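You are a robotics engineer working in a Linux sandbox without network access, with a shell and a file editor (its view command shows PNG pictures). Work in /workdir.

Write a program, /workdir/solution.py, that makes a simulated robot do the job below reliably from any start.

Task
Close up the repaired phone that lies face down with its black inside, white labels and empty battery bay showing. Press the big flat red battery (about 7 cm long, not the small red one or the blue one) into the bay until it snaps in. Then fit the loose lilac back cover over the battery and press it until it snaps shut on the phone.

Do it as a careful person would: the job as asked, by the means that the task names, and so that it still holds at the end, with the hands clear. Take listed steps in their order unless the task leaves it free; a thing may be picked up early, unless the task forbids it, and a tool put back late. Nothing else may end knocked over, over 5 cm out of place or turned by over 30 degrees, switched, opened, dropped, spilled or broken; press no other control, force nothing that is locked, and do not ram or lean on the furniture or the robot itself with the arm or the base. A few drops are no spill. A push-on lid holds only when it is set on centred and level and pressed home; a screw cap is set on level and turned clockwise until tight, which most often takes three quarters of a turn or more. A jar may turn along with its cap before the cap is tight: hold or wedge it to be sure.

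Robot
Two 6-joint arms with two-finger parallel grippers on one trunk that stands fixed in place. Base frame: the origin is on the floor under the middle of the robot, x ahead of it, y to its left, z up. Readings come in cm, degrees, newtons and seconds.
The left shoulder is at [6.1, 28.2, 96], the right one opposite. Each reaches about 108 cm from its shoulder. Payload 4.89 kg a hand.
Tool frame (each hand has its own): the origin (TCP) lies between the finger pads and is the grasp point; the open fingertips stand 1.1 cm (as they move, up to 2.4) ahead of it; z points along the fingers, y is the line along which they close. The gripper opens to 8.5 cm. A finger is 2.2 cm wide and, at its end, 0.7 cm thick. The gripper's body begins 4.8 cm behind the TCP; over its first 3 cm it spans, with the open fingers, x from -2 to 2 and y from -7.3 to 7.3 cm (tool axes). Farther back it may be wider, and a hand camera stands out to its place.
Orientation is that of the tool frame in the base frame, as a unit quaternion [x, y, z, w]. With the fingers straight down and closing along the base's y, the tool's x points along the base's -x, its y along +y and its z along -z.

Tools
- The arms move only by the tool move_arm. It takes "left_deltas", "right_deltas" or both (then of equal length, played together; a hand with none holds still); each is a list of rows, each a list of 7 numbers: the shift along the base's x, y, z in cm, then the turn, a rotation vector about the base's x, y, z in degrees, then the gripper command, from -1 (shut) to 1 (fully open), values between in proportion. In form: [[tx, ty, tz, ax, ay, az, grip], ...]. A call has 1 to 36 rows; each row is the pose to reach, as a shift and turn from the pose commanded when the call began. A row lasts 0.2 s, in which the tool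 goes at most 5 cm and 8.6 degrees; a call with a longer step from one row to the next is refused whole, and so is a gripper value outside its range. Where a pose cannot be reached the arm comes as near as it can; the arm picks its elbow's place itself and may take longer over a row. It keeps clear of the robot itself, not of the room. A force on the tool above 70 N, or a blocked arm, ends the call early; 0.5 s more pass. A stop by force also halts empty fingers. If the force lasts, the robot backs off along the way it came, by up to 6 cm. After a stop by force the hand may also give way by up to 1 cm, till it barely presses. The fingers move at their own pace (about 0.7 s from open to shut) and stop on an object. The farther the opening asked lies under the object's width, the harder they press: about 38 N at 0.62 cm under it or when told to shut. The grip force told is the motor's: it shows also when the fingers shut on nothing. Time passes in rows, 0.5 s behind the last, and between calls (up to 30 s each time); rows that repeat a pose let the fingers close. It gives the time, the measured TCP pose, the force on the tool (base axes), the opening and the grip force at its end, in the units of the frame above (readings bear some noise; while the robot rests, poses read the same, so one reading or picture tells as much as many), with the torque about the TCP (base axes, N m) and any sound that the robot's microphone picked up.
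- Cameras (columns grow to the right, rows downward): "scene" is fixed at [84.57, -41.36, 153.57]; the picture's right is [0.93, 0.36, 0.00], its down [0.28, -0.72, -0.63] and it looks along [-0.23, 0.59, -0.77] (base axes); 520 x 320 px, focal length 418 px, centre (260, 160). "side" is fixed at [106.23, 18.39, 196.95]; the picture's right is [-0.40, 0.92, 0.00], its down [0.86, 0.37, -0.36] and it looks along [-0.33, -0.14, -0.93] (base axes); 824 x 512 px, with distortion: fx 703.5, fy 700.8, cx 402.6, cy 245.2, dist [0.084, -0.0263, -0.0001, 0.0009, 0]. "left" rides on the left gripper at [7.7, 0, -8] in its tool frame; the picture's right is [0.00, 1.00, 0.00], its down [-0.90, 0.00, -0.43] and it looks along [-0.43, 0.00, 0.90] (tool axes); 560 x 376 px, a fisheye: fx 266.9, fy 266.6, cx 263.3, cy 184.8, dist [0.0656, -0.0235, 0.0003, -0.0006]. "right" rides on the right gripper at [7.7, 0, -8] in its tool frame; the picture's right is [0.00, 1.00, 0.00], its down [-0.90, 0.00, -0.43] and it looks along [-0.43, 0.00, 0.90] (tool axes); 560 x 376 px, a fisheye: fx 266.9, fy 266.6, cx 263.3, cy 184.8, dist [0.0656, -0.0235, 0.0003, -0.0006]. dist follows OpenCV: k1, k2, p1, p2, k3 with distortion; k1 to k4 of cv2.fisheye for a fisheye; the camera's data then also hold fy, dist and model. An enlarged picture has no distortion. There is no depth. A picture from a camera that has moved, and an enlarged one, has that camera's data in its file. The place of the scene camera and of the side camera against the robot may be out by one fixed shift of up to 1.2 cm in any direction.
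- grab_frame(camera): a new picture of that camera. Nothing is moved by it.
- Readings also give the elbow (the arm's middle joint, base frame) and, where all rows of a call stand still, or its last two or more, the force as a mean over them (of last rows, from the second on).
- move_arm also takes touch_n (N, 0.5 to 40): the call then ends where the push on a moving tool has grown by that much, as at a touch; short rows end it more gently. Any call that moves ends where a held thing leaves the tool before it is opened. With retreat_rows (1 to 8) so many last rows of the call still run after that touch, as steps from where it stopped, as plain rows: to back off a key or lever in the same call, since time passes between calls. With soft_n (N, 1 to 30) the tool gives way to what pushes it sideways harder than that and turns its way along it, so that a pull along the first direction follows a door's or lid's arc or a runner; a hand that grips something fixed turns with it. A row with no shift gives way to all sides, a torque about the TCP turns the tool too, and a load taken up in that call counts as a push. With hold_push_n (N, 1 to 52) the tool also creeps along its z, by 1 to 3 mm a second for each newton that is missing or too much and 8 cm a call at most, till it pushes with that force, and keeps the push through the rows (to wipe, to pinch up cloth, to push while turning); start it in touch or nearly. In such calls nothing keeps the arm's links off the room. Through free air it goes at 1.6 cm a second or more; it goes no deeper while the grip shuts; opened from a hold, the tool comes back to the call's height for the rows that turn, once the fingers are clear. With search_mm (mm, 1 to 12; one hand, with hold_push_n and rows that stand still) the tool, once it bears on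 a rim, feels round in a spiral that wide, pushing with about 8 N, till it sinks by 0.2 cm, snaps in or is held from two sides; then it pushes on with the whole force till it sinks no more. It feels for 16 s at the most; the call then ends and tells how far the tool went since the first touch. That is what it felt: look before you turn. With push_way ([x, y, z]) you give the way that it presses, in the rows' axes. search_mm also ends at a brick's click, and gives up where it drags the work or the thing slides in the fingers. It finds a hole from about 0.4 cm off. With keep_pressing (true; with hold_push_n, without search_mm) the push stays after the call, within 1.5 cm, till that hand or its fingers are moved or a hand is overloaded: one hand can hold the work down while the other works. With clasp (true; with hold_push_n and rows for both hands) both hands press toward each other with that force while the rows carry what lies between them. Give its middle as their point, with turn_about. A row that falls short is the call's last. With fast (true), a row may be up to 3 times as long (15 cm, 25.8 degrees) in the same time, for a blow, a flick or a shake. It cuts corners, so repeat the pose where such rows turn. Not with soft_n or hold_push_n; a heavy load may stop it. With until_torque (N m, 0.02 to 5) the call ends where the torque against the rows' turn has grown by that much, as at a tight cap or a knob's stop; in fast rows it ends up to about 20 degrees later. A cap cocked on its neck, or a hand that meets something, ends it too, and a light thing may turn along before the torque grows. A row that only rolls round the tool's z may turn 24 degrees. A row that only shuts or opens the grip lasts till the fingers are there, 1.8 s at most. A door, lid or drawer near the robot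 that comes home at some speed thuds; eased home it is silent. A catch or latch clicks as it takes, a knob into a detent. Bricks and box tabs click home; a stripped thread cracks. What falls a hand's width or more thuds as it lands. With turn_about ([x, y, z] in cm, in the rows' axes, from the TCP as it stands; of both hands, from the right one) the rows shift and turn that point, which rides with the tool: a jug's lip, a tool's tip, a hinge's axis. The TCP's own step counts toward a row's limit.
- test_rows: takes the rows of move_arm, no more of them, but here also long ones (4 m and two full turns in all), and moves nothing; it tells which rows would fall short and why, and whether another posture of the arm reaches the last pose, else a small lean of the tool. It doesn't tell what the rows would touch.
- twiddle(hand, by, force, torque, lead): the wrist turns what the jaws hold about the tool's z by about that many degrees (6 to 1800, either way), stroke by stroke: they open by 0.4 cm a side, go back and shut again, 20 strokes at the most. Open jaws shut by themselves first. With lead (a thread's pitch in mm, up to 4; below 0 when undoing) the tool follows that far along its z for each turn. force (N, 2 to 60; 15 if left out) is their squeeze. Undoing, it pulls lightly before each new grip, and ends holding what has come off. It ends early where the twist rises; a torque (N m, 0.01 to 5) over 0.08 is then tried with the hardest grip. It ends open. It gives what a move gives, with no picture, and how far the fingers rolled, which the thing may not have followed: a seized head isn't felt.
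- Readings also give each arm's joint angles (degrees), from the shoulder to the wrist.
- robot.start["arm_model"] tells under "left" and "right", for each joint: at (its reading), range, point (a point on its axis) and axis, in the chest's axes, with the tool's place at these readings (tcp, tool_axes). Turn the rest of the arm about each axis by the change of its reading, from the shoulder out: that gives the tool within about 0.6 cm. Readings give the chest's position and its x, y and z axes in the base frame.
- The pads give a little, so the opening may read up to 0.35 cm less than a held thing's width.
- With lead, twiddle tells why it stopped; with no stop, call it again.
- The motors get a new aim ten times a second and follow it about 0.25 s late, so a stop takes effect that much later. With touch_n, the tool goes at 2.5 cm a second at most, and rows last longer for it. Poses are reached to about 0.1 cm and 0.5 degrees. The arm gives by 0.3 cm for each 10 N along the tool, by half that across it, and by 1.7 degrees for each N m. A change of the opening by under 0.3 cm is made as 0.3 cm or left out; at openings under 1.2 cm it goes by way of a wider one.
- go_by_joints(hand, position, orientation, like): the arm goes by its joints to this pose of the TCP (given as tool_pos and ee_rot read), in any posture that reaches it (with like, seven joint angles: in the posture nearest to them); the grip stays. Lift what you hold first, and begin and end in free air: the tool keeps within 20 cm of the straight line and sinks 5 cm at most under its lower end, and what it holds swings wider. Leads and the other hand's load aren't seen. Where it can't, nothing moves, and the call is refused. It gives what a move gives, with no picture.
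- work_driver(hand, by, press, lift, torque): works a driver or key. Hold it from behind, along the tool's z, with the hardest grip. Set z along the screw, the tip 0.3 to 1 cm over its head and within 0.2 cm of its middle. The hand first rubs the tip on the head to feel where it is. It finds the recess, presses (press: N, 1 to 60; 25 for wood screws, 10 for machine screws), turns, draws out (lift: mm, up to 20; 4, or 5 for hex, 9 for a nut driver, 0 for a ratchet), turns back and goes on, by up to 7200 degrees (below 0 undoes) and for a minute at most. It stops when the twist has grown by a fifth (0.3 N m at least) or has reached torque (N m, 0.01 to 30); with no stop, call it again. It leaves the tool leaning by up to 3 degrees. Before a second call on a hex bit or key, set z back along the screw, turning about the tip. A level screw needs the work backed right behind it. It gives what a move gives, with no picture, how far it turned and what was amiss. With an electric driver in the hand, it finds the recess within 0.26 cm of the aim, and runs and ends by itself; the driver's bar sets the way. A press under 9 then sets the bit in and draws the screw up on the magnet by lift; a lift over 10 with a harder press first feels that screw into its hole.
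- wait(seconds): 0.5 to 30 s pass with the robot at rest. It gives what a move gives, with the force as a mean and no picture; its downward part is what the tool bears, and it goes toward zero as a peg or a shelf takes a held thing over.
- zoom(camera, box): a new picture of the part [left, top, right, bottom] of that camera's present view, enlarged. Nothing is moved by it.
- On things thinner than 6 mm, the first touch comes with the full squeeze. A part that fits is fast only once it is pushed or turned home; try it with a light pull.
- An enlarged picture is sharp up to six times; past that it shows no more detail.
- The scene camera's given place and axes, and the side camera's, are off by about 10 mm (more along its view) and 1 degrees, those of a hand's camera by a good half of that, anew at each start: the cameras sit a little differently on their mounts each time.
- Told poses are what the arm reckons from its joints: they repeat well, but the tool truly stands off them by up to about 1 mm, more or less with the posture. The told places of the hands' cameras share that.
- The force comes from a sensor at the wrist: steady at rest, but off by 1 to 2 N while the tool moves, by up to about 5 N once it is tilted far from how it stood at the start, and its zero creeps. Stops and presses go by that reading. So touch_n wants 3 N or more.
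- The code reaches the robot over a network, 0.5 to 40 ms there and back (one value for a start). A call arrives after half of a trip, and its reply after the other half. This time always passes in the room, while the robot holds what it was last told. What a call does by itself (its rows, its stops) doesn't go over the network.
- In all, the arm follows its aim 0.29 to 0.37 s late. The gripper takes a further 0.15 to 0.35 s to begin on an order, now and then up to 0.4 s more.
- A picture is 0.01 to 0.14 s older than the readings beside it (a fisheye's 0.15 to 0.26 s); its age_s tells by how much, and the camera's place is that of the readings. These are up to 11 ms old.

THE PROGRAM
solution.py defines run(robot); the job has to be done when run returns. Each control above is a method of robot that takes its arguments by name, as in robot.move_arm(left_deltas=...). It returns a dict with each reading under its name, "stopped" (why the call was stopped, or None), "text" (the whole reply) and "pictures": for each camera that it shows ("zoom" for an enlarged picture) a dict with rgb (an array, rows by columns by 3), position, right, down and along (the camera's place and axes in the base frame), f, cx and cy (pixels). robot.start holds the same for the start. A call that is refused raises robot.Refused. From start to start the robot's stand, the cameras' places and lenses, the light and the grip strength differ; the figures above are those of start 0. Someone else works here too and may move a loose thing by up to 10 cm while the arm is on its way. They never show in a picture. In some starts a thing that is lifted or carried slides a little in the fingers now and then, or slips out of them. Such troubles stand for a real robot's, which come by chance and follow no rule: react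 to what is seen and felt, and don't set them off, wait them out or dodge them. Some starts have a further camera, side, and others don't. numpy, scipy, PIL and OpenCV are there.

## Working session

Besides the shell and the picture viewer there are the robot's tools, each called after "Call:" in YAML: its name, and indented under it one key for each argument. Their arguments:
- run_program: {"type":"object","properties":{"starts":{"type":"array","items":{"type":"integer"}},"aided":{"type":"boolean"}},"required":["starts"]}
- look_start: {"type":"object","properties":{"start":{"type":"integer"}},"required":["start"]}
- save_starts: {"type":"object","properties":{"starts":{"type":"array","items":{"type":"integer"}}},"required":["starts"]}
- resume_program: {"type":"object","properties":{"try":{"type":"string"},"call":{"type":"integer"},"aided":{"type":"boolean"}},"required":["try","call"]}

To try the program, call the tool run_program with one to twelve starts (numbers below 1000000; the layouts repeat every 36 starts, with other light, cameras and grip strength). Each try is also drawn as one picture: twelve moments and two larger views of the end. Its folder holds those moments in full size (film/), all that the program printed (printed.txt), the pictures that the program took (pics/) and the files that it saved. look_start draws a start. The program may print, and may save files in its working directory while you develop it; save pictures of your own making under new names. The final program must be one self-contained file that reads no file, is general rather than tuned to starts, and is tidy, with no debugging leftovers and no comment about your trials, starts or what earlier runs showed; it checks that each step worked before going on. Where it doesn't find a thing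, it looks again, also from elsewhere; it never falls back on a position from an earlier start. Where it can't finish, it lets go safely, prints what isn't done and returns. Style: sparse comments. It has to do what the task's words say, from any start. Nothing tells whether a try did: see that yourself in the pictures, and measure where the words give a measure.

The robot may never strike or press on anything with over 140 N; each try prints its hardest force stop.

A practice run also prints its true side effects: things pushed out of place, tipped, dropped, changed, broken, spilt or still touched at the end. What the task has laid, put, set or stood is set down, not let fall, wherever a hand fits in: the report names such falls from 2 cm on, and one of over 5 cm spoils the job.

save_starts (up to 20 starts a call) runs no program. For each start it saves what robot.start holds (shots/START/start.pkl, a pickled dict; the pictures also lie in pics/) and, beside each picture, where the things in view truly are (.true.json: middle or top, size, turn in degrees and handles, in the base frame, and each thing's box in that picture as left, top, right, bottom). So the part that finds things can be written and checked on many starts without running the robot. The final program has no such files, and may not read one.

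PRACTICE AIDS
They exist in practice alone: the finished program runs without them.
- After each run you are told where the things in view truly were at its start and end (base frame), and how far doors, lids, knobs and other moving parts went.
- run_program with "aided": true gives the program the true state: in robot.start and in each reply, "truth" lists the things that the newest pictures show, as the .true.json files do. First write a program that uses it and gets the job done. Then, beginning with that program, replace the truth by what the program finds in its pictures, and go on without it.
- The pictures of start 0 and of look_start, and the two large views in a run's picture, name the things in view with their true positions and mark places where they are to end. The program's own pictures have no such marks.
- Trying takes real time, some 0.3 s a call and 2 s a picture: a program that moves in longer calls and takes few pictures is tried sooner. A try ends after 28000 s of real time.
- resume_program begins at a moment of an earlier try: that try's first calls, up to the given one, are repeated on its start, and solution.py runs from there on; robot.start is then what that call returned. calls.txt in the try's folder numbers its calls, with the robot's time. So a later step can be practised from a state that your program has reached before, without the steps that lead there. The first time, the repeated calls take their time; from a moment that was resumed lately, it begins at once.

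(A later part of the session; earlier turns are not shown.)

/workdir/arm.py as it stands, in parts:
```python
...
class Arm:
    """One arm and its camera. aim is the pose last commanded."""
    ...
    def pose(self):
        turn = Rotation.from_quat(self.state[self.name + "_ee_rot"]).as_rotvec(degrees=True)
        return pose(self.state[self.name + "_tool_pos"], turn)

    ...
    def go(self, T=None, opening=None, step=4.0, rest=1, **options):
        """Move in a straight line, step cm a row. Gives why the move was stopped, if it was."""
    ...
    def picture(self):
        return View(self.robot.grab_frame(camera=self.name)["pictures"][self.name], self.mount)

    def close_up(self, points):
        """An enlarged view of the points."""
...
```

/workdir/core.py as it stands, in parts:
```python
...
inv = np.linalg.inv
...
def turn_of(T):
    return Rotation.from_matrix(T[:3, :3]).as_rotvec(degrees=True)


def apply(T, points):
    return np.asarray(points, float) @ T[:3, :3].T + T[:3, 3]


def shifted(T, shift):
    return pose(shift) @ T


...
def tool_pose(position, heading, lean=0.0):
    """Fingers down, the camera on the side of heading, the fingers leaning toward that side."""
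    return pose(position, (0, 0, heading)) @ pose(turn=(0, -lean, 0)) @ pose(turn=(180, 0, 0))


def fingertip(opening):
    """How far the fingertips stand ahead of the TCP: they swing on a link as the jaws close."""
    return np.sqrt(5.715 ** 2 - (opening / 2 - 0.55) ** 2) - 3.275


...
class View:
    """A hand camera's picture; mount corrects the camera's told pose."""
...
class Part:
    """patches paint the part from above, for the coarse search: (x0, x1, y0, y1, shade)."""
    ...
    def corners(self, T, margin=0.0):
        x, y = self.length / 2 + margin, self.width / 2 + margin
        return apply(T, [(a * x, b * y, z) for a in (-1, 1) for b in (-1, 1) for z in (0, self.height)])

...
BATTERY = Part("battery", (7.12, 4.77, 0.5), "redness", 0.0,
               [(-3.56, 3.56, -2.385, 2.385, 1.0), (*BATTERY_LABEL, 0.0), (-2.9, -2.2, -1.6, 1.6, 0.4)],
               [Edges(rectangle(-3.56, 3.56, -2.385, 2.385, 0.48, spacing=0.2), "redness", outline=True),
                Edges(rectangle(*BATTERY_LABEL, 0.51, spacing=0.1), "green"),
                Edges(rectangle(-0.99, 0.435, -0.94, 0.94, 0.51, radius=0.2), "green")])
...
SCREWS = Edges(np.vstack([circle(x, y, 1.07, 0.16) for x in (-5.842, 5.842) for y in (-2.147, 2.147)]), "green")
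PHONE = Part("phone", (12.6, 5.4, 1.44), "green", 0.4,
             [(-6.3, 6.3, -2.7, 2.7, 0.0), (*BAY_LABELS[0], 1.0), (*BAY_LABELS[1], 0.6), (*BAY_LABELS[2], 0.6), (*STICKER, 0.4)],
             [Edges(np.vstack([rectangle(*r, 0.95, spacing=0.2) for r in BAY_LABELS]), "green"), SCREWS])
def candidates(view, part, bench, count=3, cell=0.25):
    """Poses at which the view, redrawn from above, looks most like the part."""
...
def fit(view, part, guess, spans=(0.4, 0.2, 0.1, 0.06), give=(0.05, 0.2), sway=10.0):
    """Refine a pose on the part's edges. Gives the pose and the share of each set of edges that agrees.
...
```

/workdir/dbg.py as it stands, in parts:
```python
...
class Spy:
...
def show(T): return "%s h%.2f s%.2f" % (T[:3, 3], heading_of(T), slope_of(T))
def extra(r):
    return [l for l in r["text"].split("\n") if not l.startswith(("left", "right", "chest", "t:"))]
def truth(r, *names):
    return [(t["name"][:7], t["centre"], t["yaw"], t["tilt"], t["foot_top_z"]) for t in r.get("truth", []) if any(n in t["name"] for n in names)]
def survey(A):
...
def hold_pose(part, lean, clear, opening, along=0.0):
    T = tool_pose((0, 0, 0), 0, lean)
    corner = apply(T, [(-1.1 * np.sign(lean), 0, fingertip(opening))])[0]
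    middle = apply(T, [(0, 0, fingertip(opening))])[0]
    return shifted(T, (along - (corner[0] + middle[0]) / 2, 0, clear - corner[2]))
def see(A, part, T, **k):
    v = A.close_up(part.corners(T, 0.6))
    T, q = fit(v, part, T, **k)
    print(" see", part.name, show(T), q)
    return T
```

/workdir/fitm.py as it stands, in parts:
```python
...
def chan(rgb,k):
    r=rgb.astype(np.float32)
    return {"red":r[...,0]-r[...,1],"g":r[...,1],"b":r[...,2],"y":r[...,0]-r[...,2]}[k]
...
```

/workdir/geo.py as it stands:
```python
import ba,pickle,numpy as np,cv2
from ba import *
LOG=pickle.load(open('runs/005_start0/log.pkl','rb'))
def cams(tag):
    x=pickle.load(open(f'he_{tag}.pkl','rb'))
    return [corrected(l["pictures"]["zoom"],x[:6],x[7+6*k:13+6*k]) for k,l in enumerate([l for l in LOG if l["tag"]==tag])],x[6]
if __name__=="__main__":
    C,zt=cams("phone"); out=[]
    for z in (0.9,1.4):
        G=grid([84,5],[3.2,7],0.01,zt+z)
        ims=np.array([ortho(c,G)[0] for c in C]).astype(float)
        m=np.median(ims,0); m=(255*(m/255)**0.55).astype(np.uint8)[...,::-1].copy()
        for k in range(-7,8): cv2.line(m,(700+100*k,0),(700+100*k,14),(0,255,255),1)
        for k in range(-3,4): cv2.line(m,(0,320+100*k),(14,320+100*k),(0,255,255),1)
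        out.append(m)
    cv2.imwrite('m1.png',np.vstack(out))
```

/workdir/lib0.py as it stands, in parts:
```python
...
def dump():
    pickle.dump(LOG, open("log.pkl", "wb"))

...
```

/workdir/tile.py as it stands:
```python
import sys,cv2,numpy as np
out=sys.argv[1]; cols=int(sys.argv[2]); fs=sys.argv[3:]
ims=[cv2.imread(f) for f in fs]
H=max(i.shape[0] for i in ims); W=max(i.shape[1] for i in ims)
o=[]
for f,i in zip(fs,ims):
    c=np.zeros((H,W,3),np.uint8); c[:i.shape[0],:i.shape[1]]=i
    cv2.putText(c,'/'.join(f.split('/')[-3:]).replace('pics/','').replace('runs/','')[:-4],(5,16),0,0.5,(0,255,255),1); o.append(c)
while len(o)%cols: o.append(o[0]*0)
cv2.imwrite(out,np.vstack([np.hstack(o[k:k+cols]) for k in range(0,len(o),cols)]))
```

```bash
cd /workdir; cat $(ls -d runs/* | tail -1)/printed.txt | cut -c1-260 | head -22
```

```text
right [-0.031  0.282 -0.154] [ 0.479  0.771 -0.336] 78.02219448657361 [413, 216, 347, 96, 206, 329]
[ 83.858 -11.767  78.022] h90.00 s0.00 [114.858 -19.517  78.022] h0.00 s0.00
every row is in reach
 see battery [ 83.983 -11.912  78.125] h90.14 s0.08 [0.946 1.    1.   ]
stopped in row 13 (right hand): the force on the tool changed by as much as was asked; the commanded pose now lies on the row's line, as far along as the tool got [-0.7 -0.4  0.8]
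bench by touch 77.98818311469182 by eye 78.12488448673689
width 4.77 [-0.4  0.1 -0.4] 37.8 []
 see battery [ 83.967 -11.933  78.139] h90.13 s0.29 [0.72 1.   1.  ]
held vs plan [-0.035 -0.031 -0.101] h-0.04 s0.38 [-0.056  0.047  0.088] h0.14 s0.35
 see phone [114.84  -19.543  78.025] h-0.46 s0.01 [0.117 0.   ]
 see battery [ 89.864 -14.062  80.082] h66.85 s0.72 [0.022 0.058 0.118]
hover call 23
rel [-14.354   2.938   0.919] h38.70 s0.32 [0. 0. 0.] by screws [-14.315   3.125   0.922] h38.03 s0.31 [0.172]
None [ 0.2 -0.4  0.3] [100.29 -16.17  81.2 ]
rel [-14.3     3.02   -0.231] h38.69 s0.28 [0. 0. 0.] by screws [-14.295   2.716  -0.23 ] h39.34 s0.28 [0.188] [('phone b', [87.7, -13.2, 78.2], -100.0, 0, [78.0, 78.5])]
[] [('phone b', [87.7, -13.2, 78.2], -100.0, 0, [78.0, 78.5])]
rel [-14.3     3.02   -0.231] h38.69 s0.28 [0. 0. 0.] [0.]
None [-0.3  0.  -0.2] [100.13 -16.22  83.98]
[-0.5  0.2 -0.2] [100.13 -16.24  83.86] [] [('phone b', [87.7, -13.2, 78.2], -100.0, 0, [78.0, 78.5])]
[-0.3 -0.2 -0.2] [100.07 -16.25  83.69] [] [('phone b', [87.7, -13.2, 78.2], -100.0, 0, [78.0, 78.5])]
[ 0.2 -0.6  0.8] [100.08 -16.27  83.47] [] [('phone b', [87.7, -13.2, 78.2], -100.0, 0, [78.0, 78.5])]
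[ 0.1 -1.   0.1] [100.07 -16.24  83.38] [] [('phone b', [87.7, -13.2, 78.2], -100.0, 0, [78.0, 78.5])]
```

```bash
cd /workdir; cat >> dbg.py <<'E'
def locate(A, part, v=None):
    v = v or A.picture()
    for score, T in candidates(v, part, A.bench):
        z = A.close_up(part.corners(T, 0.8))
        T, q = max((fit(z, part, T @ pose(turn=(0, 0, a)), give=(0.3, 0.2)) for a in (0, 180)), key=lambda r: r[1].mean())
        print(" locate", part.name, round(score, 2), show(T), q)
        if q.mean() > 0.7: return T
    raise SystemExit
SCR = Part("s", (1, 1, 1), 0, 0, 0, [SCREWS])
def run(robot):
    robot = Spy(robot)
    try: main(robot)
    finally: pickle.dump(robot.log, open("log.pkl", "wb"))
E
cat > exp1.py <<'E'

def main(robot):
    A = Arm(robot, "right")
    V = survey(A)
    B = locate(A, BATTERY)
    lean = 15
    G = hold_pose(BATTERY, lean, 0.2, 4.77)
    A.go(shifted(B @ G, (0, 0, 4)), opening=6.5, rest=2)
    B = see(A, BATTERY, B, give=(0.3, 0.2))
    A.go(shifted(B @ G, (0, 0, 0.3)))
    A.go(shifted(B @ G, (0, 0, -1.0)), step=0.1, touch_n=3, rest=0)
    low = apply(A.pose, [(-1.1, 0, fingertip(A.width))])[0][2]
    A.go(shifted(B @ G, (0, 0, low - B[2, 3])))
    A.go(opening=0, rest=5)
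    B = see(A, BATTERY, B, give=(0.3, 0.5))
    held = inv(A.pose) @ B
    A.go(shifted(A.aim, (0, 0, 2)), step=1, rest=2)
    P = locate(A, PHONE)
    seat = pose((-0.40, 0, 0.95))
    A.go(P @ seat @ pose((-7, 0, 1.2)) @ inv(held), step=2, rest=2)
    P = see(A, PHONE, P, give=(0.3, 0.2))
    B = see(A, BATTERY, A.pose @ held, give=(0.3, 0.5)); held = inv(A.pose) @ B
    A.go(P @ seat @ pose((0, 0, 0.8)) @ inv(held), step=2, rest=2)
    def rel(B, give):
        v = A.close_up(PHONE.corners(P, 0.3))
        B, q = fit(v, BATTERY, B, give=give)
        P2, q2 = fit(v, SCR, P, spans=(0.15, 0.1, 0.06), give=(0.02, 0.05))
        print(robot.n, "rel", show(inv(P @ seat) @ B), q, "by screws", show(inv(P2 @ seat) @ B), q2, truth(A.state, "battery"))
        return B
    B = rel(A.pose @ held, (.1, .5))
    A.go(shifted(A.aim, (0, 0, -1.2)), step=0.1, touch_n=4, rest=0); print(A.force, A.pose[:3, 3])
    B = rel(A.pose @ held, (.1, 2))
    A.go(opening=6, rest=4); print(extra(A.state))
    A.go(shifted(A.aim, (0, 0, 4)), rest=2)
    B = rel(B, (.3, 5))
    A.go(opening=0, rest=4)
    A.go(P @ seat @ hold_pose(BATTERY, 10, 1.3, 0, 0.55))
    A.go(shifted(A.aim, (0, 0, -1.2)), step=0.1, touch_n=4, rest=0); print(A.force, A.pose[:3, 3])
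    for k in range(10):
        A.go(shifted(A.aim, (0, 0, -0.15)), rest=1)
        print(A.force, A.pose[:3, 3], extra(A.state))
    A.go(shifted(A.aim, (0, 0, 6)), opening=0, rest=2)
    A.go(opening=8.5, rest=4)
    B = rel(B, (.3, 5))
E
cat core.py arm.py dbg.py exp1.py > solution.py
```

```text
(no output)
```

Call:
run_program:
  starts: [0]
  aided: true

```text
start 0: the program ran to its end; ended at 26 s after 22 calls; force stops 0; side effects: none; picture: runs/008_start0/film.png
truly, at the start (base frame, cm): rear housing middle [84.0, 5.0, 79.1], turned -90.0 degrees; phone battery middle [84.0, -12.0, 78.2], turned -90.0 degrees; back cover middle [84.0, 22.0, 78.2], turned -90.0 degrees; keypad phone middle [84.0, 5.0, 78.4], turned -90.0 degrees
truly, at the end (base frame, cm): rear housing middle [84.0, 5.0, 79.1], turned -90.0 degrees; phone battery middle [83.8, -12.2, 78.2], turned -90.0 degrees; housing screw middle [81.8, -0.9, 78.8], turned -90.0 degrees; housing screw middle [86.1, -0.9, 78.8], turned -90.0 degrees; keypad phone middle [84.0, 5.0, 78.4], turned -90.0 degrees; iron cord middle [100.2, -0.2, 78.6]; soldering iron middle [101.5, -27.4, 81.1], turned 0.0 degrees; iron rest middle [101.5, -26.5, 80.0], turned -90.0 degrees; SIM adapter middle [108.2, 2.3, 78.1], turned 4.0 degrees; station heat knob middle [109.9, 1.4, 80.7], turned to -120.0 degrees (shut -120.0, open 120.0); speaker board middle [97.5, -40.0, 78.1], turned -90.0 degrees; screw dish middle [114.5, -20.0, 78.7], turned -90.0 degrees; soldering station middle [113.8, -0.7, 80.5], turned -148.0 degrees; plastic card middle [111.6, 5.6, 78.0], turned -178.0 degrees; brass wool middle [112.5, -30.0, 79.4]; brass wool pot middle [112.5, -30.0, 79.5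], turned -90.0 degrees
truly, parts that move: station heat knob turns from -120 (shut) to 120 (open) degrees: -120 at the start, -120 to -120 on the way, -120 at the end; station power switch turns from -10 (shut) to 10 (open) degrees: -10 at the start, -10 to -10 on the way, -10 at the end
right [-0.074  0.226 -0.032] [ 0.464  0.851 -0.398] 77.9176357045442 [441, 242, 341, 100, 204, 308]
 locate battery 0.91 [ 83.883 -11.906  78.023] h90.19 s0.04 [0.963 1.    1.   ]
 see battery [ 83.948 -11.884  78.035] h90.22 s0.14 [0.946 1.    1.   ]
 see battery [ 83.89  -11.873  78.018] h90.61 s0.19 [0.731 1.    1.   ]
 locate phone 0.56 [ 84.092 -19.684  77.744] h-2.64 s0.04 [0.162 0.109]
 locate phone 0.46 [107.177 -23.278  77.816] h0.99 s0.03 [0.088 0.109]
 locate phone 0.45 [73.32   1.603 77.936] h0.60 s0.04 [0.14  0.094]
```

```bash
cd /workdir; cat $(ls -d runs/* | tail -1)/printed.txt | cut -c1-260 | head -12
```

```text
right [-0.074  0.226 -0.032] [ 0.464  0.851 -0.398] 77.9176357045442 [441, 242, 341, 100, 204, 308]
 locate battery 0.91 [ 83.883 -11.906  78.023] h90.19 s0.04 [0.963 1.    1.   ]
 see battery [ 83.948 -11.884  78.035] h90.22 s0.14 [0.946 1.    1.   ]
 see battery [ 83.89  -11.873  78.018] h90.61 s0.19 [0.731 1.    1.   ]
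 locate phone 0.56 [ 84.092 -19.684  77.744] h-2.64 s0.04 [0.162 0.109]
 locate phone 0.46 [107.177 -23.278  77.816] h0.99 s0.03 [0.088 0.109]
 locate phone 0.45 [73.32   1.603 77.936] h0.60 s0.04 [0.14  0.094]
```

```bash
cd /workdir; cat > lg.py <<'E'
import pickle,sys,glob
d=glob.glob(f'runs/{sys.argv[1]}*')[0]; a,b=int(sys.argv[2]),int(sys.argv[3])
L=pickle.load(open(d+'/log.pkl','rb'))
for n,(name,kw,r) in enumerate(L,1):
    if not a<=n<=b: continue
    arm='left' if 'left_deltas' in kw else 'right'
    ex=[l[:110] for l in r["text"].split("\n") if not l.startswith(("left","right","chest","t:"))]
    tr=[(t["name"][:7],t["centre"],t["yaw"],t["tilt"]) for t in r.get("truth",[]) if t["name"] in sys.argv[4:]]
    if name=='move_arm': print(n,r['t'],arm[0],r[arm+'_tool_pos'],r[arm+'_width'],r[arm+'_gripper_force'],r[arm+'_contact_force'],ex,tr)
    else: print(n,name,tr)
E
python3 lg.py 007 15 22 "phone battery";python3 lg.py 008 14 20 "phone battery"; python3 tile.py m1.png 3 $(ls runs/008*/pics/*zoom.png | sed -n 3p) $(ls runs/008*/pics/*right.png | tail -1) $(ls runs/007*/pics/*zoom.png | sed -n 2p)
```

```text
15 27.3 r [84.01, -11.9, 80.58] 6.52 0.0 [-0.6, 0.1, -0.2] [] [('phone b', [84.0, -12.0, 78.2], -90.0, 0)]
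16 29.8 r [84.01, -11.9, 80.6] 4.77 37.8 [-0.4, 0.1, -0.4] [] [('phone b', [84.0, -12.0, 78.2], -90.0, 0)]
17 zoom [('phone b', [84.0, -12.0, 78.2], -90.0, 0)]
18 31.2 r [83.98, -11.9, 82.56] 4.77 37.3 [-0.5, -0.4, -0.9] [] [('phone b', [84.0, -12.0, 80.2], -90.0, 0)]
19 32.4 r [89.88, -13.8, 82.54] 1.56 1.5 [-0.5, 0.1, -0.5] ['stopped in row 4 (right hand): the held thing left the tool; the commanded pose is now the measured one'] [('phone b', [87.7, -13.2, 78.2], -100.0, 0)]
20 zoom [('phone b', [87.7, -13.2, 78.2], -100.0, 0)]
21 zoom [('phone b', [87.7, -13.2, 78.2], -100.0, 0)]
22 34.6 r [100.24, -16.25, 82.35] 0.0 29.9 [-0.9, -0.8, 0.5] [] [('phone b', [87.7, -13.2, 78.2], -100.0, 0)]
14 19.1 r [83.96, -11.84, 79.97] 6.52 0.3 [-0.6, 0.1, 0.5] ['stopped in row 12 (right hand): the force on the tool changed by as much as was asked; the commanded pose now '] [('phone b', [84.0, -12.0, 78.2], -90.0, 0)]
15 20.1 r [83.96, -11.85, 80.58] 6.52 0.0 [-0.8, -0.4, -0.4] [] [('phone b', [84.0, -12.0, 78.2], -90.0, 0)]
16 22.6 r [83.96, -11.84, 80.6] 4.77 37.7 [-0.8, 0.0, 0.0] [] [('phone b', [83.9, -12.0, 78.2], -90.0, 0)]
17 zoom [('phone b', [83.9, -12.0, 78.2], -90.0, 0)]
18 24.2 r [83.96, -11.84, 82.53] 3.65 0.0 [-0.6, 0.0, -0.2] ['stopped in row 4 (right hand): the held thing left the tool; the commanded pose is now the measured one'] [('phone b', [83.8, -12.2, 78.2], -90.0, 0)]
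19 grab_frame [('phone b', [83.8, -12.2, 78.2], -90.0, 0)]
20 zoom [('phone b', [83.8, -12.2, 78.2], -90.0, 0)]
```

View /workdir/m1.png

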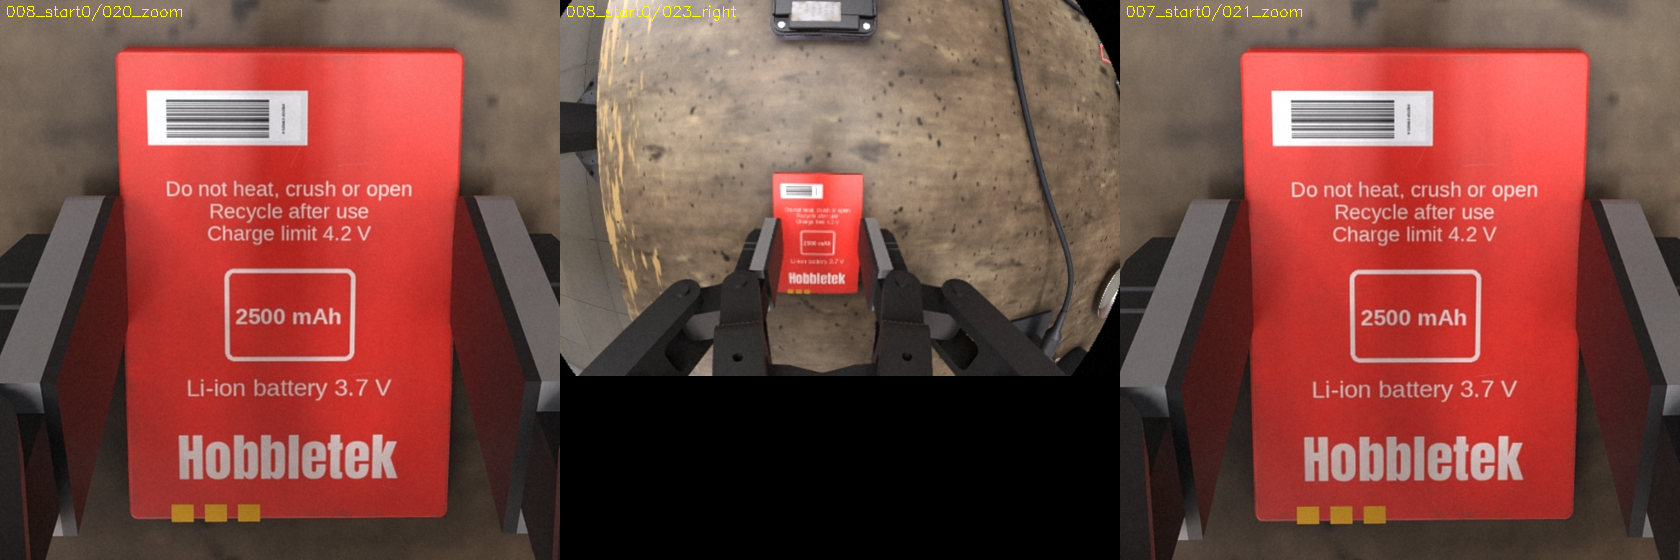

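```bash
cd /workdir; cat > exp2.py <<'E'

def main(robot):
    A = Arm(robot, "right")
    V = survey(A)
    B = locate(A, BATTERY)
    for lean, clear, op in ((0, 0.05, 0), (0, 0.2, 0), (0, 0.2, 4.6), (15, 0.05, 0), (15, 0.05, 4.6), (15, 0.2, 4.6), (15, .2, 0), (25, 0.05, 4.6), (25, 0.05, 0)):
        G = hold_pose(BATTERY, lean, clear, 4.77)
        A.go(shifted(B @ G, (0, 0, 3)), opening=6.5, rest=4)
        B, q = fit(A.close_up(BATTERY.corners(B, .6)), BATTERY, B, give=(0.3, 0.2))
        if q.mean() < .7: B = locate(A, BATTERY)
        A.go(shifted(B @ G, (0, 0, 0.1)))
        A.go(shifted(B @ G, (0, 0, -1.0)), step=0.1, touch_n=3, rest=0)
        low = apply(A.pose, [(-1.1, 0, fingertip(A.width))])[0][2]
        A.go(shifted(B @ G, (0, 0, low - B[2, 3])))
        A.go(opening=op, rest=5)
        real = apply(A.pose, [(-1.1, 0, fingertip(A.width))])[0][2] - low
        B, q = fit(A.close_up(BATTERY.corners(B, .6)), BATTERY, B, give=(0.3, 0.5))
        held = inv(A.pose) @ B; T0 = A.aim
        print(lean, clear, op, "real clear %.3f" % real, A.width, A.state["right_gripper_force"], A.force)
        for d in ((0, 0, 0.7), (0, 3, 0.7), (0, 0, 0.7)):
            s = A.go(shifted(T0, d), step=1, rest=8)
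            if s: print("   LOST", d); break
            B2, q = fit(A.close_up(BATTERY.corners(A.pose @ held, .6)), BATTERY, A.pose @ held, give=(0.3, 3))
            D = inv(A.pose @ held) @ B2
            print("    ", D[:3, 3], turn_of(D), A.width)
        if not s: A.go(shifted(T0, (0, 0, 0.03)))
        A.go(opening=6.5, rest=4)
        A.go(shifted(T0, (0, 0, 6)), rest=2)
        if s: B = locate(A, BATTERY)
E
cat core.py arm.py dbg.py exp2.py > solution.py
```

```text
(no output)
```

Call:
run_program:
  starts: [0]
  aided: true

```text
start 0: the program ran to its end; ended at 213 s after 150 calls; force stops 0; side effects: none; picture: runs/009_start0/film.png
truly, at the start (base frame, cm): rear housing middle [84.0, 5.0, 79.1], turned -90.0 degrees; phone battery middle [84.0, -12.0, 78.2], turned -90.0 degrees; back cover middle [84.0, 22.0, 78.2], turned -90.0 degrees; keypad phone middle [84.0, 5.0, 78.4], turned -90.0 degrees
truly, at the end (base frame, cm): rear housing middle [84.0, 6.3, 79.1], turned -90.0 degrees; phone battery middle [83.4, -6.6, 78.2], turned -89.0 degrees; keypad phone middle [84.0, 6.3, 78.4], turned -90.0 degrees; iron cord middle [100.2, -0.2, 78.6]; soldering iron middle [101.5, -27.4, 81.1], turned 0.0 degrees; iron rest middle [101.5, -26.5, 80.0], turned -90.0 degrees; SIM adapter middle [108.2, 2.3, 78.1], turned 4.0 degrees; station heat knob middle [109.9, 1.4, 80.7], turned to -120.0 degrees (shut -120.0, open 120.0); back cover middle [84.0, 22.0, 78.2], turned -90.0 degrees; plastic card middle [111.6, 5.6, 78.0], turned -178.0 degrees; station power switch middle [113.5, 3.0, 81.3], turned to -10.0 degrees (shut -10.0, open 10.0); soldering station middle [113.8, -0.7, 80.5], turned -148.0 degrees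; screw dish middle [114.5, -20.0, 78.7], turned -90.0 degrees; sticker film middle [112.8, 10.3, 78.1], turned -166.0 degrees; charging socket middle [111.6, 12.5, 78.1], turned -150.0 degrees; speaker board middle [97.5, -40.0, 78.1], turned -90.0 degrees
truly, parts that move: station heat knob turns from -120 (shut) to 120 (open) degrees: -120 at the start, -120 to -120 on the way, -120 at the end; station power switch turns from -10 (shut) to 10 (open) degrees: -10 at the start, -10 to -10 on the way, -10 at the end
right [-0.063  0.251 -0.121] [ 0.474  0.85  -0.441] 77.95752734830397 [422, 224, 329, 111, 219, 328]
 locate battery 0.89 [ 83.89  -11.887  78.121] h90.23 s0.04 [0.963 1.    1.   ]
0 0.05 0 real clear 0.052 4.77 37.9 [ 0.  -0.5  0.5]
     [-0.005 -0.03   0.02 ] [ 0.021  0.152 -0.014] 4.77
     [0.004 0.01  0.012] [0.059 0.162 0.013] 4.77
     [ 0.025 -0.001  0.01 ] [ 0.022  0.143 -0.008] 4.77
0 0.2 0 real clear 0.178 4.77 37.8 [-0.5 -0.1  0.3]
     [ 0.008  0.002 -0.018] [0.054 0.016 0.007] 4.77
     [0.006 0.032 0.015] [0.068 0.032 0.002] 4.77
     [-0.014  0.035 -0.016] [0.058 0.03  0.148] 4.77
0 0.2 4.6 real clear 0.191 4.77 16.8 [-0.7 -0.1 -0.3]
     [-0.02   0.039  0.002] [ 0.064 -0.002 -0.016] 4.77
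   LOST (0, 3, 0.7)
 locate battery 0.95 [83.817 -9.549 78.129] h90.47 s0.11 [0.946 1.    1.   ]
15 0.05 0 real clear 0.075 4.77 38.3 [-0.1 -0.5 -0.1]
     [ 0.017 -0.     0.014] [ 0.011  0.015 -0.009] 4.77
     [-0.013 -0.031 -0.006] [-0.003  0.001 -0.005] 4.77
     [-0.003 -0.007 -0.007] [0.012 0.014 0.001] 4.77
15 0.05 4.6 real clear 0.073 4.77 17.2 [-0.8 -0.4 -0.5]
     [-0.008  0.005  0.024] [0.006 0.061 0.   ] 4.77
     [ 0.022 -0.023  0.045] [0.026 0.041 0.006] 4.77
     [ 0.017 -0.034  0.026] [ 0.025  0.084 -0.006] 4.77
15 0.2 4.6 real clear 0.143 4.77 17.0 [-0.4 -0.2  0.2]
     [-0.002 -0.05  -0.005] [ 0.021  0.042 -0.005] 4.77
     [ 0.042 -0.02  -0.   ] [ 0.035 -0.018  0.021] 4.77
     [ 0.006 -0.021  0.008] [0.026 0.046 0.003] 4.77
15 0.2 0 real clear 0.163 4.77 37.2 [ 0.3 -0.1 -0.7]
     [-0.005 -0.02  -0.02 ] [ 0.005 -0.024  0.007] 4.77
   LOST (0, 3, 0.7)
 locate battery 0.9 [83.548 -6.54  78.14 ] h90.61 s0.09 [0.966 1.    1.   ]
25 0.05 4.6 real clear 0.048 4.77 16.5 [-0.5 -0.4 -0.4]
     [ 0.02   0.037 -0.01 ] [ 0.231 -0.027  0.043] 4.77
     [ 0.035  0.056 -0.013] [ 0.183 -0.146  0.045] 4.77
     [0.006 0.026 0.003] [ 0.214 -0.026  0.053] 4.77
25 0.05 0 real clear 0.085 4.77 37.9 [-0.2  0.2 -0.3]
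     [0.028 0.017 0.007] [ 0.113  0.035 -0.017] 4.77
     [ 0.03  -0.01   0.027] [ 0.042 -0.039 -0.005] 4.77
     [-0.012 -0.027 -0.239] [-0.01   4.453  0.329] 4.77
```

```bash
cd /workdir; cat $(ls -d runs/* | tail -1)/printed.txt | cut -c1-200 | head -8
```

```text
right [-0.063  0.251 -0.121] [ 0.474  0.85  -0.441] 77.95752734830397 [422, 224, 329, 111, 219, 328]
 locate battery 0.89 [ 83.89  -11.887  78.121] h90.23 s0.04 [0.963 1.    1.   ]
0 0.05 0 real clear 0.052 4.77 37.9 [ 0.  -0.5  0.5]
     [-0.005 -0.03   0.02 ] [ 0.021  0.152 -0.014] 4.77
     [0.004 0.01  0.012] [0.059 0.162 0.013] 4.77
     [ 0.025 -0.001  0.01 ] [ 0.022  0.143 -0.008] 4.77
0 0.2 0 real clear 0.178 4.77 37.8 [-0.5 -0.1  0.3]
     [ 0.008  0.002 -0.018] [0.054 0.016 0.007] 4.77
```

```bash
cd /workdir; python3 - <<'E'
s=open('exp1.py').read()
s=s.replace("    B = locate(A, BATTERY)\n","    B = locate(A, BATTERY); P = locate(A, PHONE)\n").replace("    P = locate(A, PHONE)\n    seat","    seat").replace("lean, 0.2,","lean, 0.07,").replace("pose((-7, 0, 1.2))","pose((-6, 0, 2.0))")
s=s.replace("V = survey(A)","V = survey(A); A.go(tool_pose((80, -8, 92), 180), rest=2)")
open('exp1.py','w').write(s)
E
cat core.py arm.py dbg.py exp1.py > solution.py
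```

```text
(no output)
```

Call:
run_program:
  starts: [0]
  aided: true

```text
start 0: the program ran to its end; ended at 66 s after 47 calls; force stops 0; side effects: none; picture: runs/010_start0/film.png
truly, at the start (base frame, cm): rear housing middle [84.0, 5.0, 79.1], turned -90.0 degrees; phone battery middle [84.0, -12.0, 78.2], turned -90.0 degrees; back cover middle [84.0, 22.0, 78.2], turned -90.0 degrees; keypad phone middle [84.0, 5.0, 78.4], turned -90.0 degrees
truly, at the end (base frame, cm): rear housing middle [84.0, 5.0, 79.1], turned -90.0 degrees; phone battery middle [84.0, 4.6, 79.2], turned -90.0 degrees; keypad phone middle [84.0, 5.0, 78.4], turned -90.0 degrees; housing screw middle [81.9, 10.8, 78.8], turned -90.0 degrees; housing screw middle [86.2, 10.8, 78.8], turned -90.0 degrees; housing screw middle [81.9, -0.9, 78.8], turned -90.0 degrees; housing screw middle [86.2, -0.9, 78.8], turned -90.0 degrees; back cover middle [84.0, 22.0, 78.2], turned -90.0 degrees; iron cord middle [100.2, -0.2, 78.6]; SIM adapter middle [108.2, 2.3, 78.1], turned 4.0 degrees; station heat knob middle [109.9, 1.4, 80.7], turned to -120.0 degrees (shut -120.0, open 120.0); plastic card middle [111.6, 5.6, 78.0], turned -178.0 degrees; charging socket middle [111.6, 12.5, 78.1], turned -150.0 degrees; station power switch middle [113.5, 3.0, 81.3], turned to -10.0 degrees (shut -10.0, open 10.0); sticker film middle [112.8, 10.3, 78.1], turned -166.0 degrees; soldering station middle [113.8, -0.7, 80.5], turned -148.0 degrees
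truly, parts that move: station heat knob turns from -120 (shut) to 120 (open) degrees: -120 at the start, -120 to -120 on the way, -120 at the end; station power switch turns from -10 (shut) to 10 (open) degrees: -10 at the start, -10 to -10 on the way, -10 at the end
right [-0.022  0.261 -0.077] [ 0.489  0.78  -0.32 ] 77.96428827816797 [419, 226, 339, 101, 214, 318]
 locate battery 0.92 [ 83.881 -11.888  78.104] h90.12 s0.02 [0.948 1.    1.   ]
 locate phone 0.82 [83.864  5.073 78.064] h90.12 s0.07 [1.    0.906]
 see battery [ 83.983 -11.877  78.059] h90.12 s0.16 [0.946 1.    1.   ]
 see battery [ 83.976 -11.933  78.066] h90.17 s0.24 [0.71 1.   1.  ]
 see phone [83.979  5.049 78.051] h90.11 s0.06 [0.853 0.5  ]
 see battery [83.896 -1.249 81.057] h90.17 s0.29 [0.71 1.   1.  ]
26 rel [0.1   0.018 0.824] h0.04 s0.35 [0.72 1.   1.  ] by screws [0.082 0.028 0.851] h0.03 s0.34 [0.969] [('phone b', [84.0, 4.7, 80.0], -90.0, 0, [79.7, 80.3])]
[-0.5  0.2  1. ] [83.95  4.77 81.8 ]
28 rel [0.112 0.039 0.49 ] h0.02 s0.39 [0.731 1.    1.   ] by screws [0.078 0.016 0.505] h0.01 s0.38 [1.] [('phone b', [84.0, 4.6, 79.7], -90.0, 0, [79.4, 79.9])]
[]
31 rel [0.131 0.046 0.121] h0.08 s1.09 [0.968 0.942 1.   ] by screws [0.08  0.018 0.145] h0.07 s1.08 [0.984] [('phone b', [84.0, 4.6, 79.2], -90.0, 0, [78.9, 79.4])]
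[-0.4  0.1  1.2] [83.97  5.36 81.98]
[-1.  -0.1  4. ] [83.97  5.36 81.98] []
[-1.5 -0.1  5.7] [83.97  5.36 81.98] []
[-1.8 -0.2  7.4] [83.98  5.37 81.97] []
[-2.6 -0.5 10.6] [83.98  5.37 81.97] ['heard: snap']
[-2.9 -0.8 12.4] [83.99  5.37 81.97] []
[-3.9 -1.  15.5] [84.    5.38 81.96] []
[-4.2 -1.1 17.2] [84.01  5.38 81.96] []
[-2.3 -0.5 20.1] [84.    5.38 81.96] []
[-2.2 -0.3 21.7] [84.01  5.38 81.95] []
[-3.  -0.5 25. ] [84.01  5.38 81.95] []
47 rel [ 0.117 -0.013  0.124] h0.06 s0.85 [0.968 1.    1.   ] by screws [0.052 0.006 0.143] h0.03 s0.84 [1.] [('phone b', [84.0, 4.6, 79.2], -90.0, 0, [78.9, 79.4])]
```

```bash
cd /workdir; cat $(ls -d runs/* | tail -1)/printed.txt | cut -c1-260 | head -12
```

```text
right [-0.022  0.261 -0.077] [ 0.489  0.78  -0.32 ] 77.96428827816797 [419, 226, 339, 101, 214, 318]
 locate battery 0.92 [ 83.881 -11.888  78.104] h90.12 s0.02 [0.948 1.    1.   ]
 locate phone 0.82 [83.864  5.073 78.064] h90.12 s0.07 [1.    0.906]
 see battery [ 83.983 -11.877  78.059] h90.12 s0.16 [0.946 1.    1.   ]
 see battery [ 83.976 -11.933  78.066] h90.17 s0.24 [0.71 1.   1.  ]
 see phone [83.979  5.049 78.051] h90.11 s0.06 [0.853 0.5  ]
 see battery [83.896 -1.249 81.057] h90.17 s0.29 [0.71 1.   1.  ]
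26 rel [0.1   0.018 0.824] h0.04 s0.35 [0.72 1.   1.  ] by screws [0.082 0.028 0.851] h0.03 s0.34 [0.969] [('phone b', [84.0, 4.7, 80.0], -90.0, 0, [79.7, 80.3])]
[-0.5  0.2  1. ] [83.95  4.77 81.8 ]
28 rel [0.112 0.039 0.49 ] h0.02 s0.39 [0.731 1.    1.   ] by screws [0.078 0.016 0.505] h0.01 s0.38 [1.] [('phone b', [84.0, 4.6, 79.7], -90.0, 0, [79.4, 79.9])]
[]
31 rel [0.131 0.046 0.121] h0.08 s1.09 [0.968 0.942 1.   ] by screws [0.08  0.018 0.145] h0.07 s1.08 [0.984] [('phone b', [84.0, 4.6, 79.2], -90.0, 0, [78.9, 79.4])]
```

```bash
cd /workdir; python3 tile.py m1.png 3 $(ls runs/010*/pics/*zoom.png | tail -6)
```

```text
(no output)
```

View /workdir/m1.png

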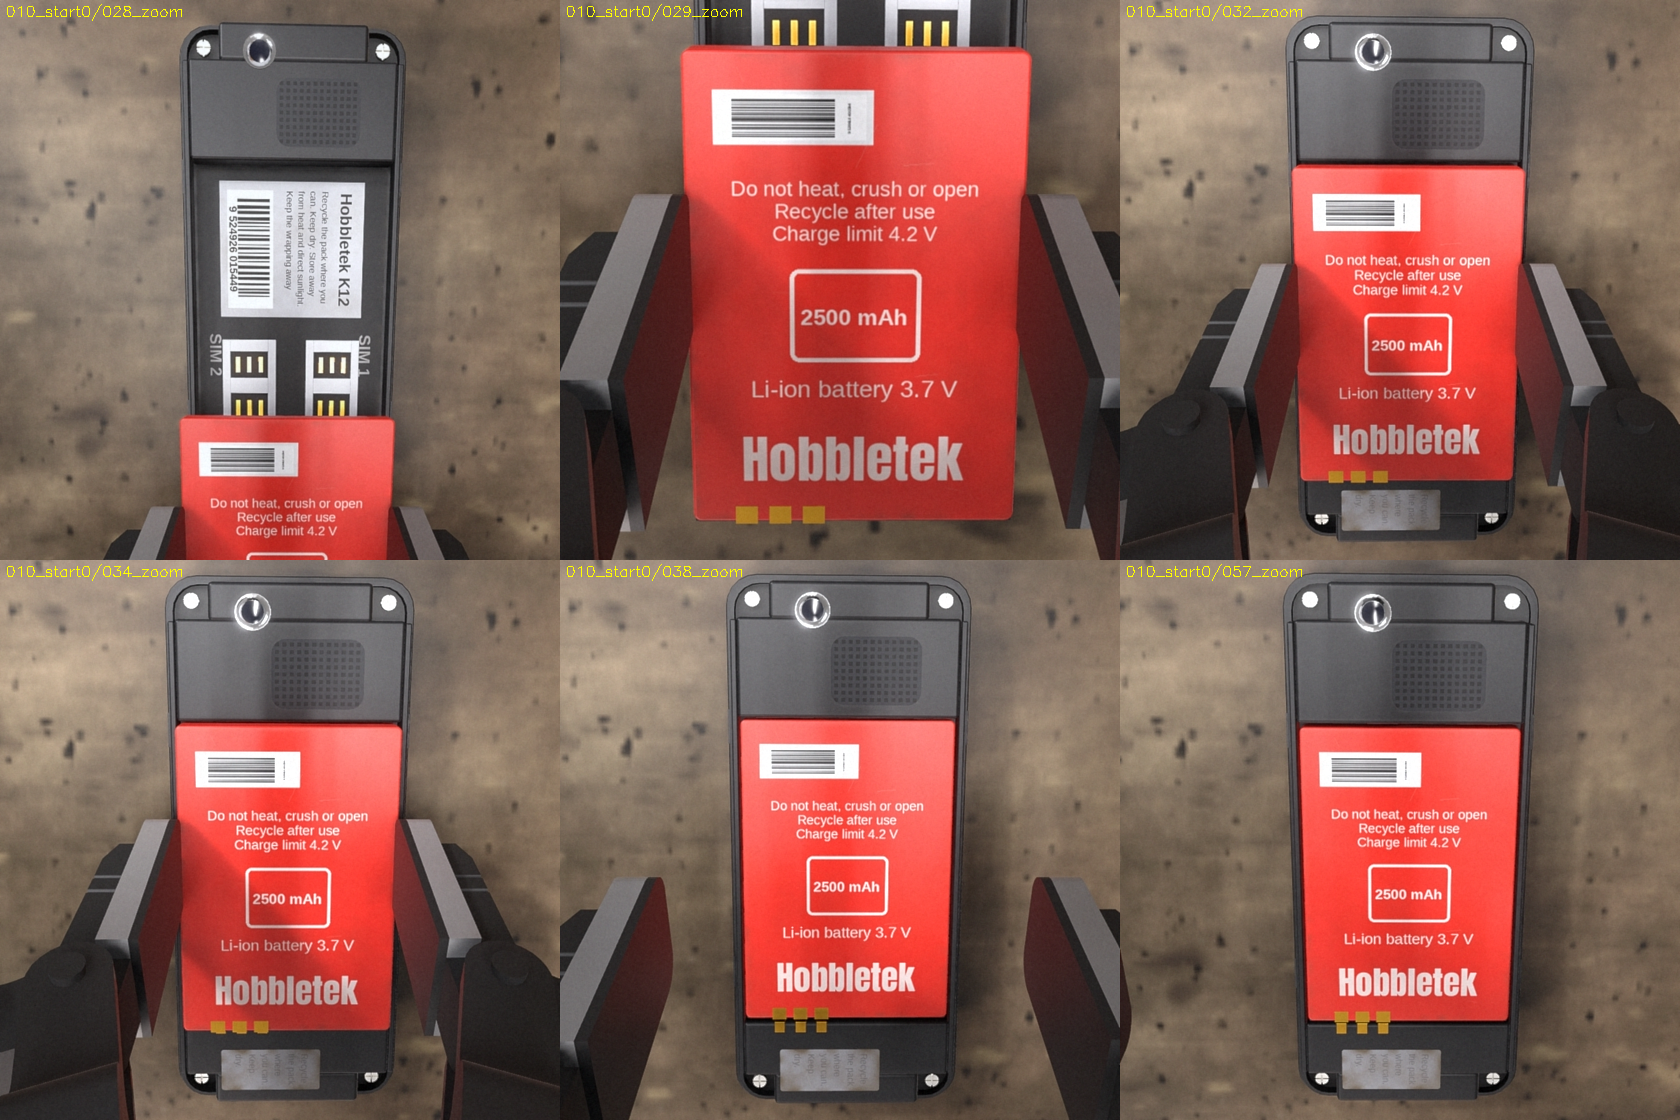

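```bash
cd /workdir; cat > t2.py <<'E'
import pickle,glob,core
from core import *
np.set_printoptions(precision=3,suppress=True,linewidth=200)
L=pickle.load(open(glob.glob('runs/010*')[0]+'/log.pkl','rb'))
H=pose([-0.022,0.261,-0.077],[0.489,0.78,-0.32])
Z=[(n,r) for n,(nm,kw,r) in enumerate(L,1) if nm=='zoom']
SCR = Part("s", (1, 1, 1), 0, 0, 0, [SCREWS])
def sub(p,k): return Part("s",(1,1,1),0,0,0,[p.edges[i] for i in k])
for g in (1,1.6,2.2):
    def channel(self,name):
        r,gg,b=np.moveaxis(255*(self.rgb.astype(np.float32)/255)**g,-1,0)
        return {"redness": r - gg, "green": gg, "blue": b}[name]
    View.channel=channel
    print("gamma",g)
    for n,r in Z:
        v=View(r["pictures"]["zoom"],H)
        B0={1:None}.get(n)
        t=[t for t in r["truth"] if t["name"]=="phone battery"][0]
        B0=pose(np.add(t["centre"],[-.02,.06,-.2]),(0,0,90.1))
        if n in (12,22): continue
        o=[fit(v,sub(BATTERY,k),B0,give=(.5,.1)) for k in ([0],[1],[2])]
        P,q=fit(v,SCR,pose((83.97,5.05,78.05),(0,0,90.1)),spans=(.15,.1,.06),give=(.5,.1))
        print(n,t["foot_top_z"],[np.round(T[:3,3],3).tolist() for T,q in o],P[:3,3] if q[0]>.7 else '')
E
python3 t2.py
```

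```text
gamma 1
11 [78.0, 78.5] [[83.946, -11.923, 78.0], [83.878, -11.888, 78.104], [83.887, -11.891, 78.097]] 
13 [78.0, 78.5] [[83.98, -11.94, 78.0], [83.98, -11.94, 78.0], [83.98, -11.94, 78.0]] [83.852  5.069 78.081]
15 [78.0, 78.5] [[83.982, -11.859, 78.076], [83.985, -11.882, 78.045], [83.991, -11.889, 78.031]] 
20 [78.0, 78.5] [[83.975, -11.926, 78.064], [83.976, -11.938, 78.054], [83.983, -11.95, 78.033]] 
23 [81.0, 81.5] [[83.876, -1.224, 81.092], [83.887, -1.235, 81.047], [83.88, -1.24, 81.0]] 
24 [81.0, 81.5] [[83.895, -1.243, 81.055], [83.891, -1.259, 81.033], [83.902, -1.264, 81.03]] 
26 [79.7, 80.3] [[83.958, 4.758, 79.824], [83.957, 4.743, 79.831], [83.966, 4.743, 79.814]] [83.988  5.06  77.998]
28 [79.4, 79.9] [[83.938, 4.774, 79.49], [83.941, 4.755, 79.498], [83.945, 4.761, 79.49]] [83.956  5.079 78.021]
31 [78.9, 79.4] [[83.93, 4.81, 79.132], [83.945, 4.744, 79.025], [83.948, 4.76, 79.054]] [83.951  5.093 77.99 ]
47 [78.9, 79.4] [[83.99, 4.795, 79.134], [84.0, 4.729, 79.053], [84.004, 4.741, 79.062]] [83.997  5.106 78.008]
gamma 1.6
11 [78.0, 78.5] [[83.941, -11.917, 78.0], [83.912, -11.892, 78.035], [83.918, -11.903, 78.037]] 
13 [78.0, 78.5] [[83.98, -11.94, 78.0], [83.98, -11.94, 78.0], [83.98, -11.94, 78.0]] [83.858  5.074 78.069]
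15 [78.0, 78.5] [[83.982, -11.871, 78.049], [83.984, -11.888, 78.008], [83.992, -11.904, 77.988]] 
20 [78.0, 78.5] [[83.975, -11.938, 78.045], [83.974, -11.944, 78.028], [83.984, -11.964, 78.002]] 
23 [81.0, 81.5] [[83.88, -1.233, 81.047], [83.885, -1.244, 81.006], [83.88, -1.24, 81.0]] 
24 [81.0, 81.5] [[83.894, -1.248, 81.045], [83.889, -1.265, 81.006], [83.902, -1.279, 80.999]] 
26 [79.7, 80.3] [[83.958, 4.741, 79.795], [83.955, 4.736, 79.803], [83.966, 4.729, 79.783]] [83.988  5.06  77.992]
28 [79.4, 79.9] [[83.937, 4.753, 79.456], [83.94, 4.749, 79.466], [83.945, 4.747, 79.461]] [83.956  5.079 78.015]
31 [78.9, 79.4] [[83.938, 4.751, 79.011], [83.943, 4.738, 78.981], [83.949, 4.746, 79.013]] [83.95   5.092 77.988]
47 [78.9, 79.4] [[83.994, 4.738, 79.03], [83.998, 4.717, 79.002], [84.004, 4.723, 79.02]] [83.997  5.106 78.006]
gamma 2.2
11 [78.0, 78.5] [[83.937, -11.914, 78.0], [83.942, -11.896, 77.974], [83.944, -11.913, 77.989]] 
13 [78.0, 78.5] [[83.98, -11.94, 78.0], [83.98, -11.94, 78.0], [83.98, -11.94, 78.0]] [83.862  5.077 78.061]
15 [78.0, 78.5] [[83.982, -11.882, 78.026], [83.982, -11.893, 77.975], [83.992, -11.916, 77.952]] 
20 [78.0, 78.5] [[83.975, -11.949, 78.029], [83.973, -11.949, 78.005], [83.984, -11.977, 77.977]] 
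23 [81.0, 81.5] [[83.878, -1.234, 81.017], [83.884, -1.251, 80.97], [83.88, -1.24, 81.0]] 
24 [81.0, 81.5] [[83.894, -1.256, 81.032], [83.887, -1.27, 80.981], [83.902, -1.291, 80.974]] 
26 [79.7, 80.3] [[83.958, 4.73, 79.776], [83.952, 4.731, 79.779], [83.966, 4.717, 79.759]] [83.988  5.06  77.989]
28 [79.4, 79.9] [[83.937, 4.74, 79.435], [83.939, 4.744, 79.439], [83.946, 4.736, 79.438]] [83.956  5.079 78.013]
31 [78.9, 79.4] [[83.939, 4.736, 78.974], [83.94, 4.731, 78.941], [83.95, 4.735, 78.98]] [83.95   5.092 77.987]
47 [78.9, 79.4] [[83.994, 4.722, 78.997], [83.995, 4.706, 78.957], [84.004, 4.708, 78.986]] [83.997  5.106 78.005]
```

```bash
cd /workdir; sed -i 's|r=rgb.astype(np.float32)$|r=255*(rgb.astype(np.float32)/255)**2.2|' fitm.py; python3 fitm.py | paste -sd' ' | sed 's/|[^n]* n [0-9]//g; s/  */ /g' | fold -w 220
```

```text
blob [-5.862 -2.116 1.077] r 0.158 6 0.007 blob [-5.869 2.178 1.066] r 0.158 6 0.006 blob [ 5.817 -2.104 1.083] r 0.152 6 0.011 blob [5.815 2.186 1.064] r 0.148 8 0.012 label u0 pos -0.431 z 0.948 | at given z -0.430 sd 
0.023 n 9 u1 pos 2.893 z 0.925 | at given z 2.897 sd 0.017 n 9 v0 pos -1.799 z 0.933 | at given z -1.819 sd 0.018 n 9 v1 pos 1.856 z 0.952 | at given z 1.843 sd 0.022 n 9 sim2 u0 pos -3.421 z 0.952 | at given z -3.431 sd
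 0.025 n 9 u1 pos -1.021 z 0.941 | at given z -1.025 sd 0.020 n 9 v0 pos 0.427 z 0.961 | at given z 0.407 sd 0.025 n 9 v1 pos 1.824 z 0.960 | at given z 1.812 sd 0.024 n 9 sim1 u0 pos -3.418 z 0.956 | at given z -3.428 s
d 0.027 n 9 u1 pos -1.018 z 0.945 | at given z -1.017 sd 0.021 n 9 v0 pos -1.770 z 0.963 | at given z -1.797 sd 0.026 n 9 v1 pos -0.372 z 0.954 | at given z -0.393 sd 0.023 n 9 sticker u0 pos -5.872 z 1.455 | at given z 
-5.892 sd 0.029 n 9 u1 pos -4.779 z 1.406 | at given z -4.779 sd 0.018 n 9 v0 pos -0.775 z 1.473 | at given z -0.803 sd 0.030 n 9 v1 pos 1.618 z 1.477 | at given z 1.602 sd 0.031 n 9 bat u0 pos -3.563 z 0.483 | at given 
z -3.567 sd 0.009 n 6 u1 pos 3.537 z 0.488 | at given z 3.547 sd 0.009 n 7 v0 pos -2.380 z 0.488 | at given z -2.388 sd 0.013 n 9 v1 pos 2.366 z 0.561 | at given z 2.375 sd 0.009 n 5 label u0 pos 2.230 z 0.519 | at given
 z 2.246 sd 0.023 n 9 u1 pos 3.001 z 0.516 | at given z 3.017 sd 0.021 n 9 v0 pos -0.246 z 0.507 | at given z -0.252 sd 0.015 n 9 v1 pos 1.963 z 0.510 | at given z 1.963 sd 0.014 n 9 frame u0 pos -1.000 z 0.517 | at give
n z -0.998 sd 0.021 n 9 u1 pos 0.415 z 0.511 | at given z 0.420 sd 0.018 n 9 v0 pos -0.945 z 0.506 | at given z -0.955 sd 0.015 n 9 v1 pos 0.927 z 0.511 | at given z 0.921 sd 0.016 n 9 cover u0 pos -6.445 z 0.452 | at gi
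ven z -6.434 sd 0.007 n 4 u1 pos 6.422 z 0.474 | at given z 6.418 sd 0.003 n 3 v0 pos -2.786 z 0.466 | at given z -2.777 sd 0.012 n 5 v1 pos 2.778 z 0.586 | at given z 2.802 sd 0.011 n 3 grille u0 pos 3.991 z 0.497 | at 
given z 3.997 sd 0.009 n 5 u1 pos 4.885 z 0.499 | at given z 4.894 sd 0.008 n 5 v0 pos -1.065 z 0.471 | at given z -1.057 sd 0.011 n 5 v1 pos 0.691 z 0.472 | at given z 0.699 sd 0.011 n 5
```

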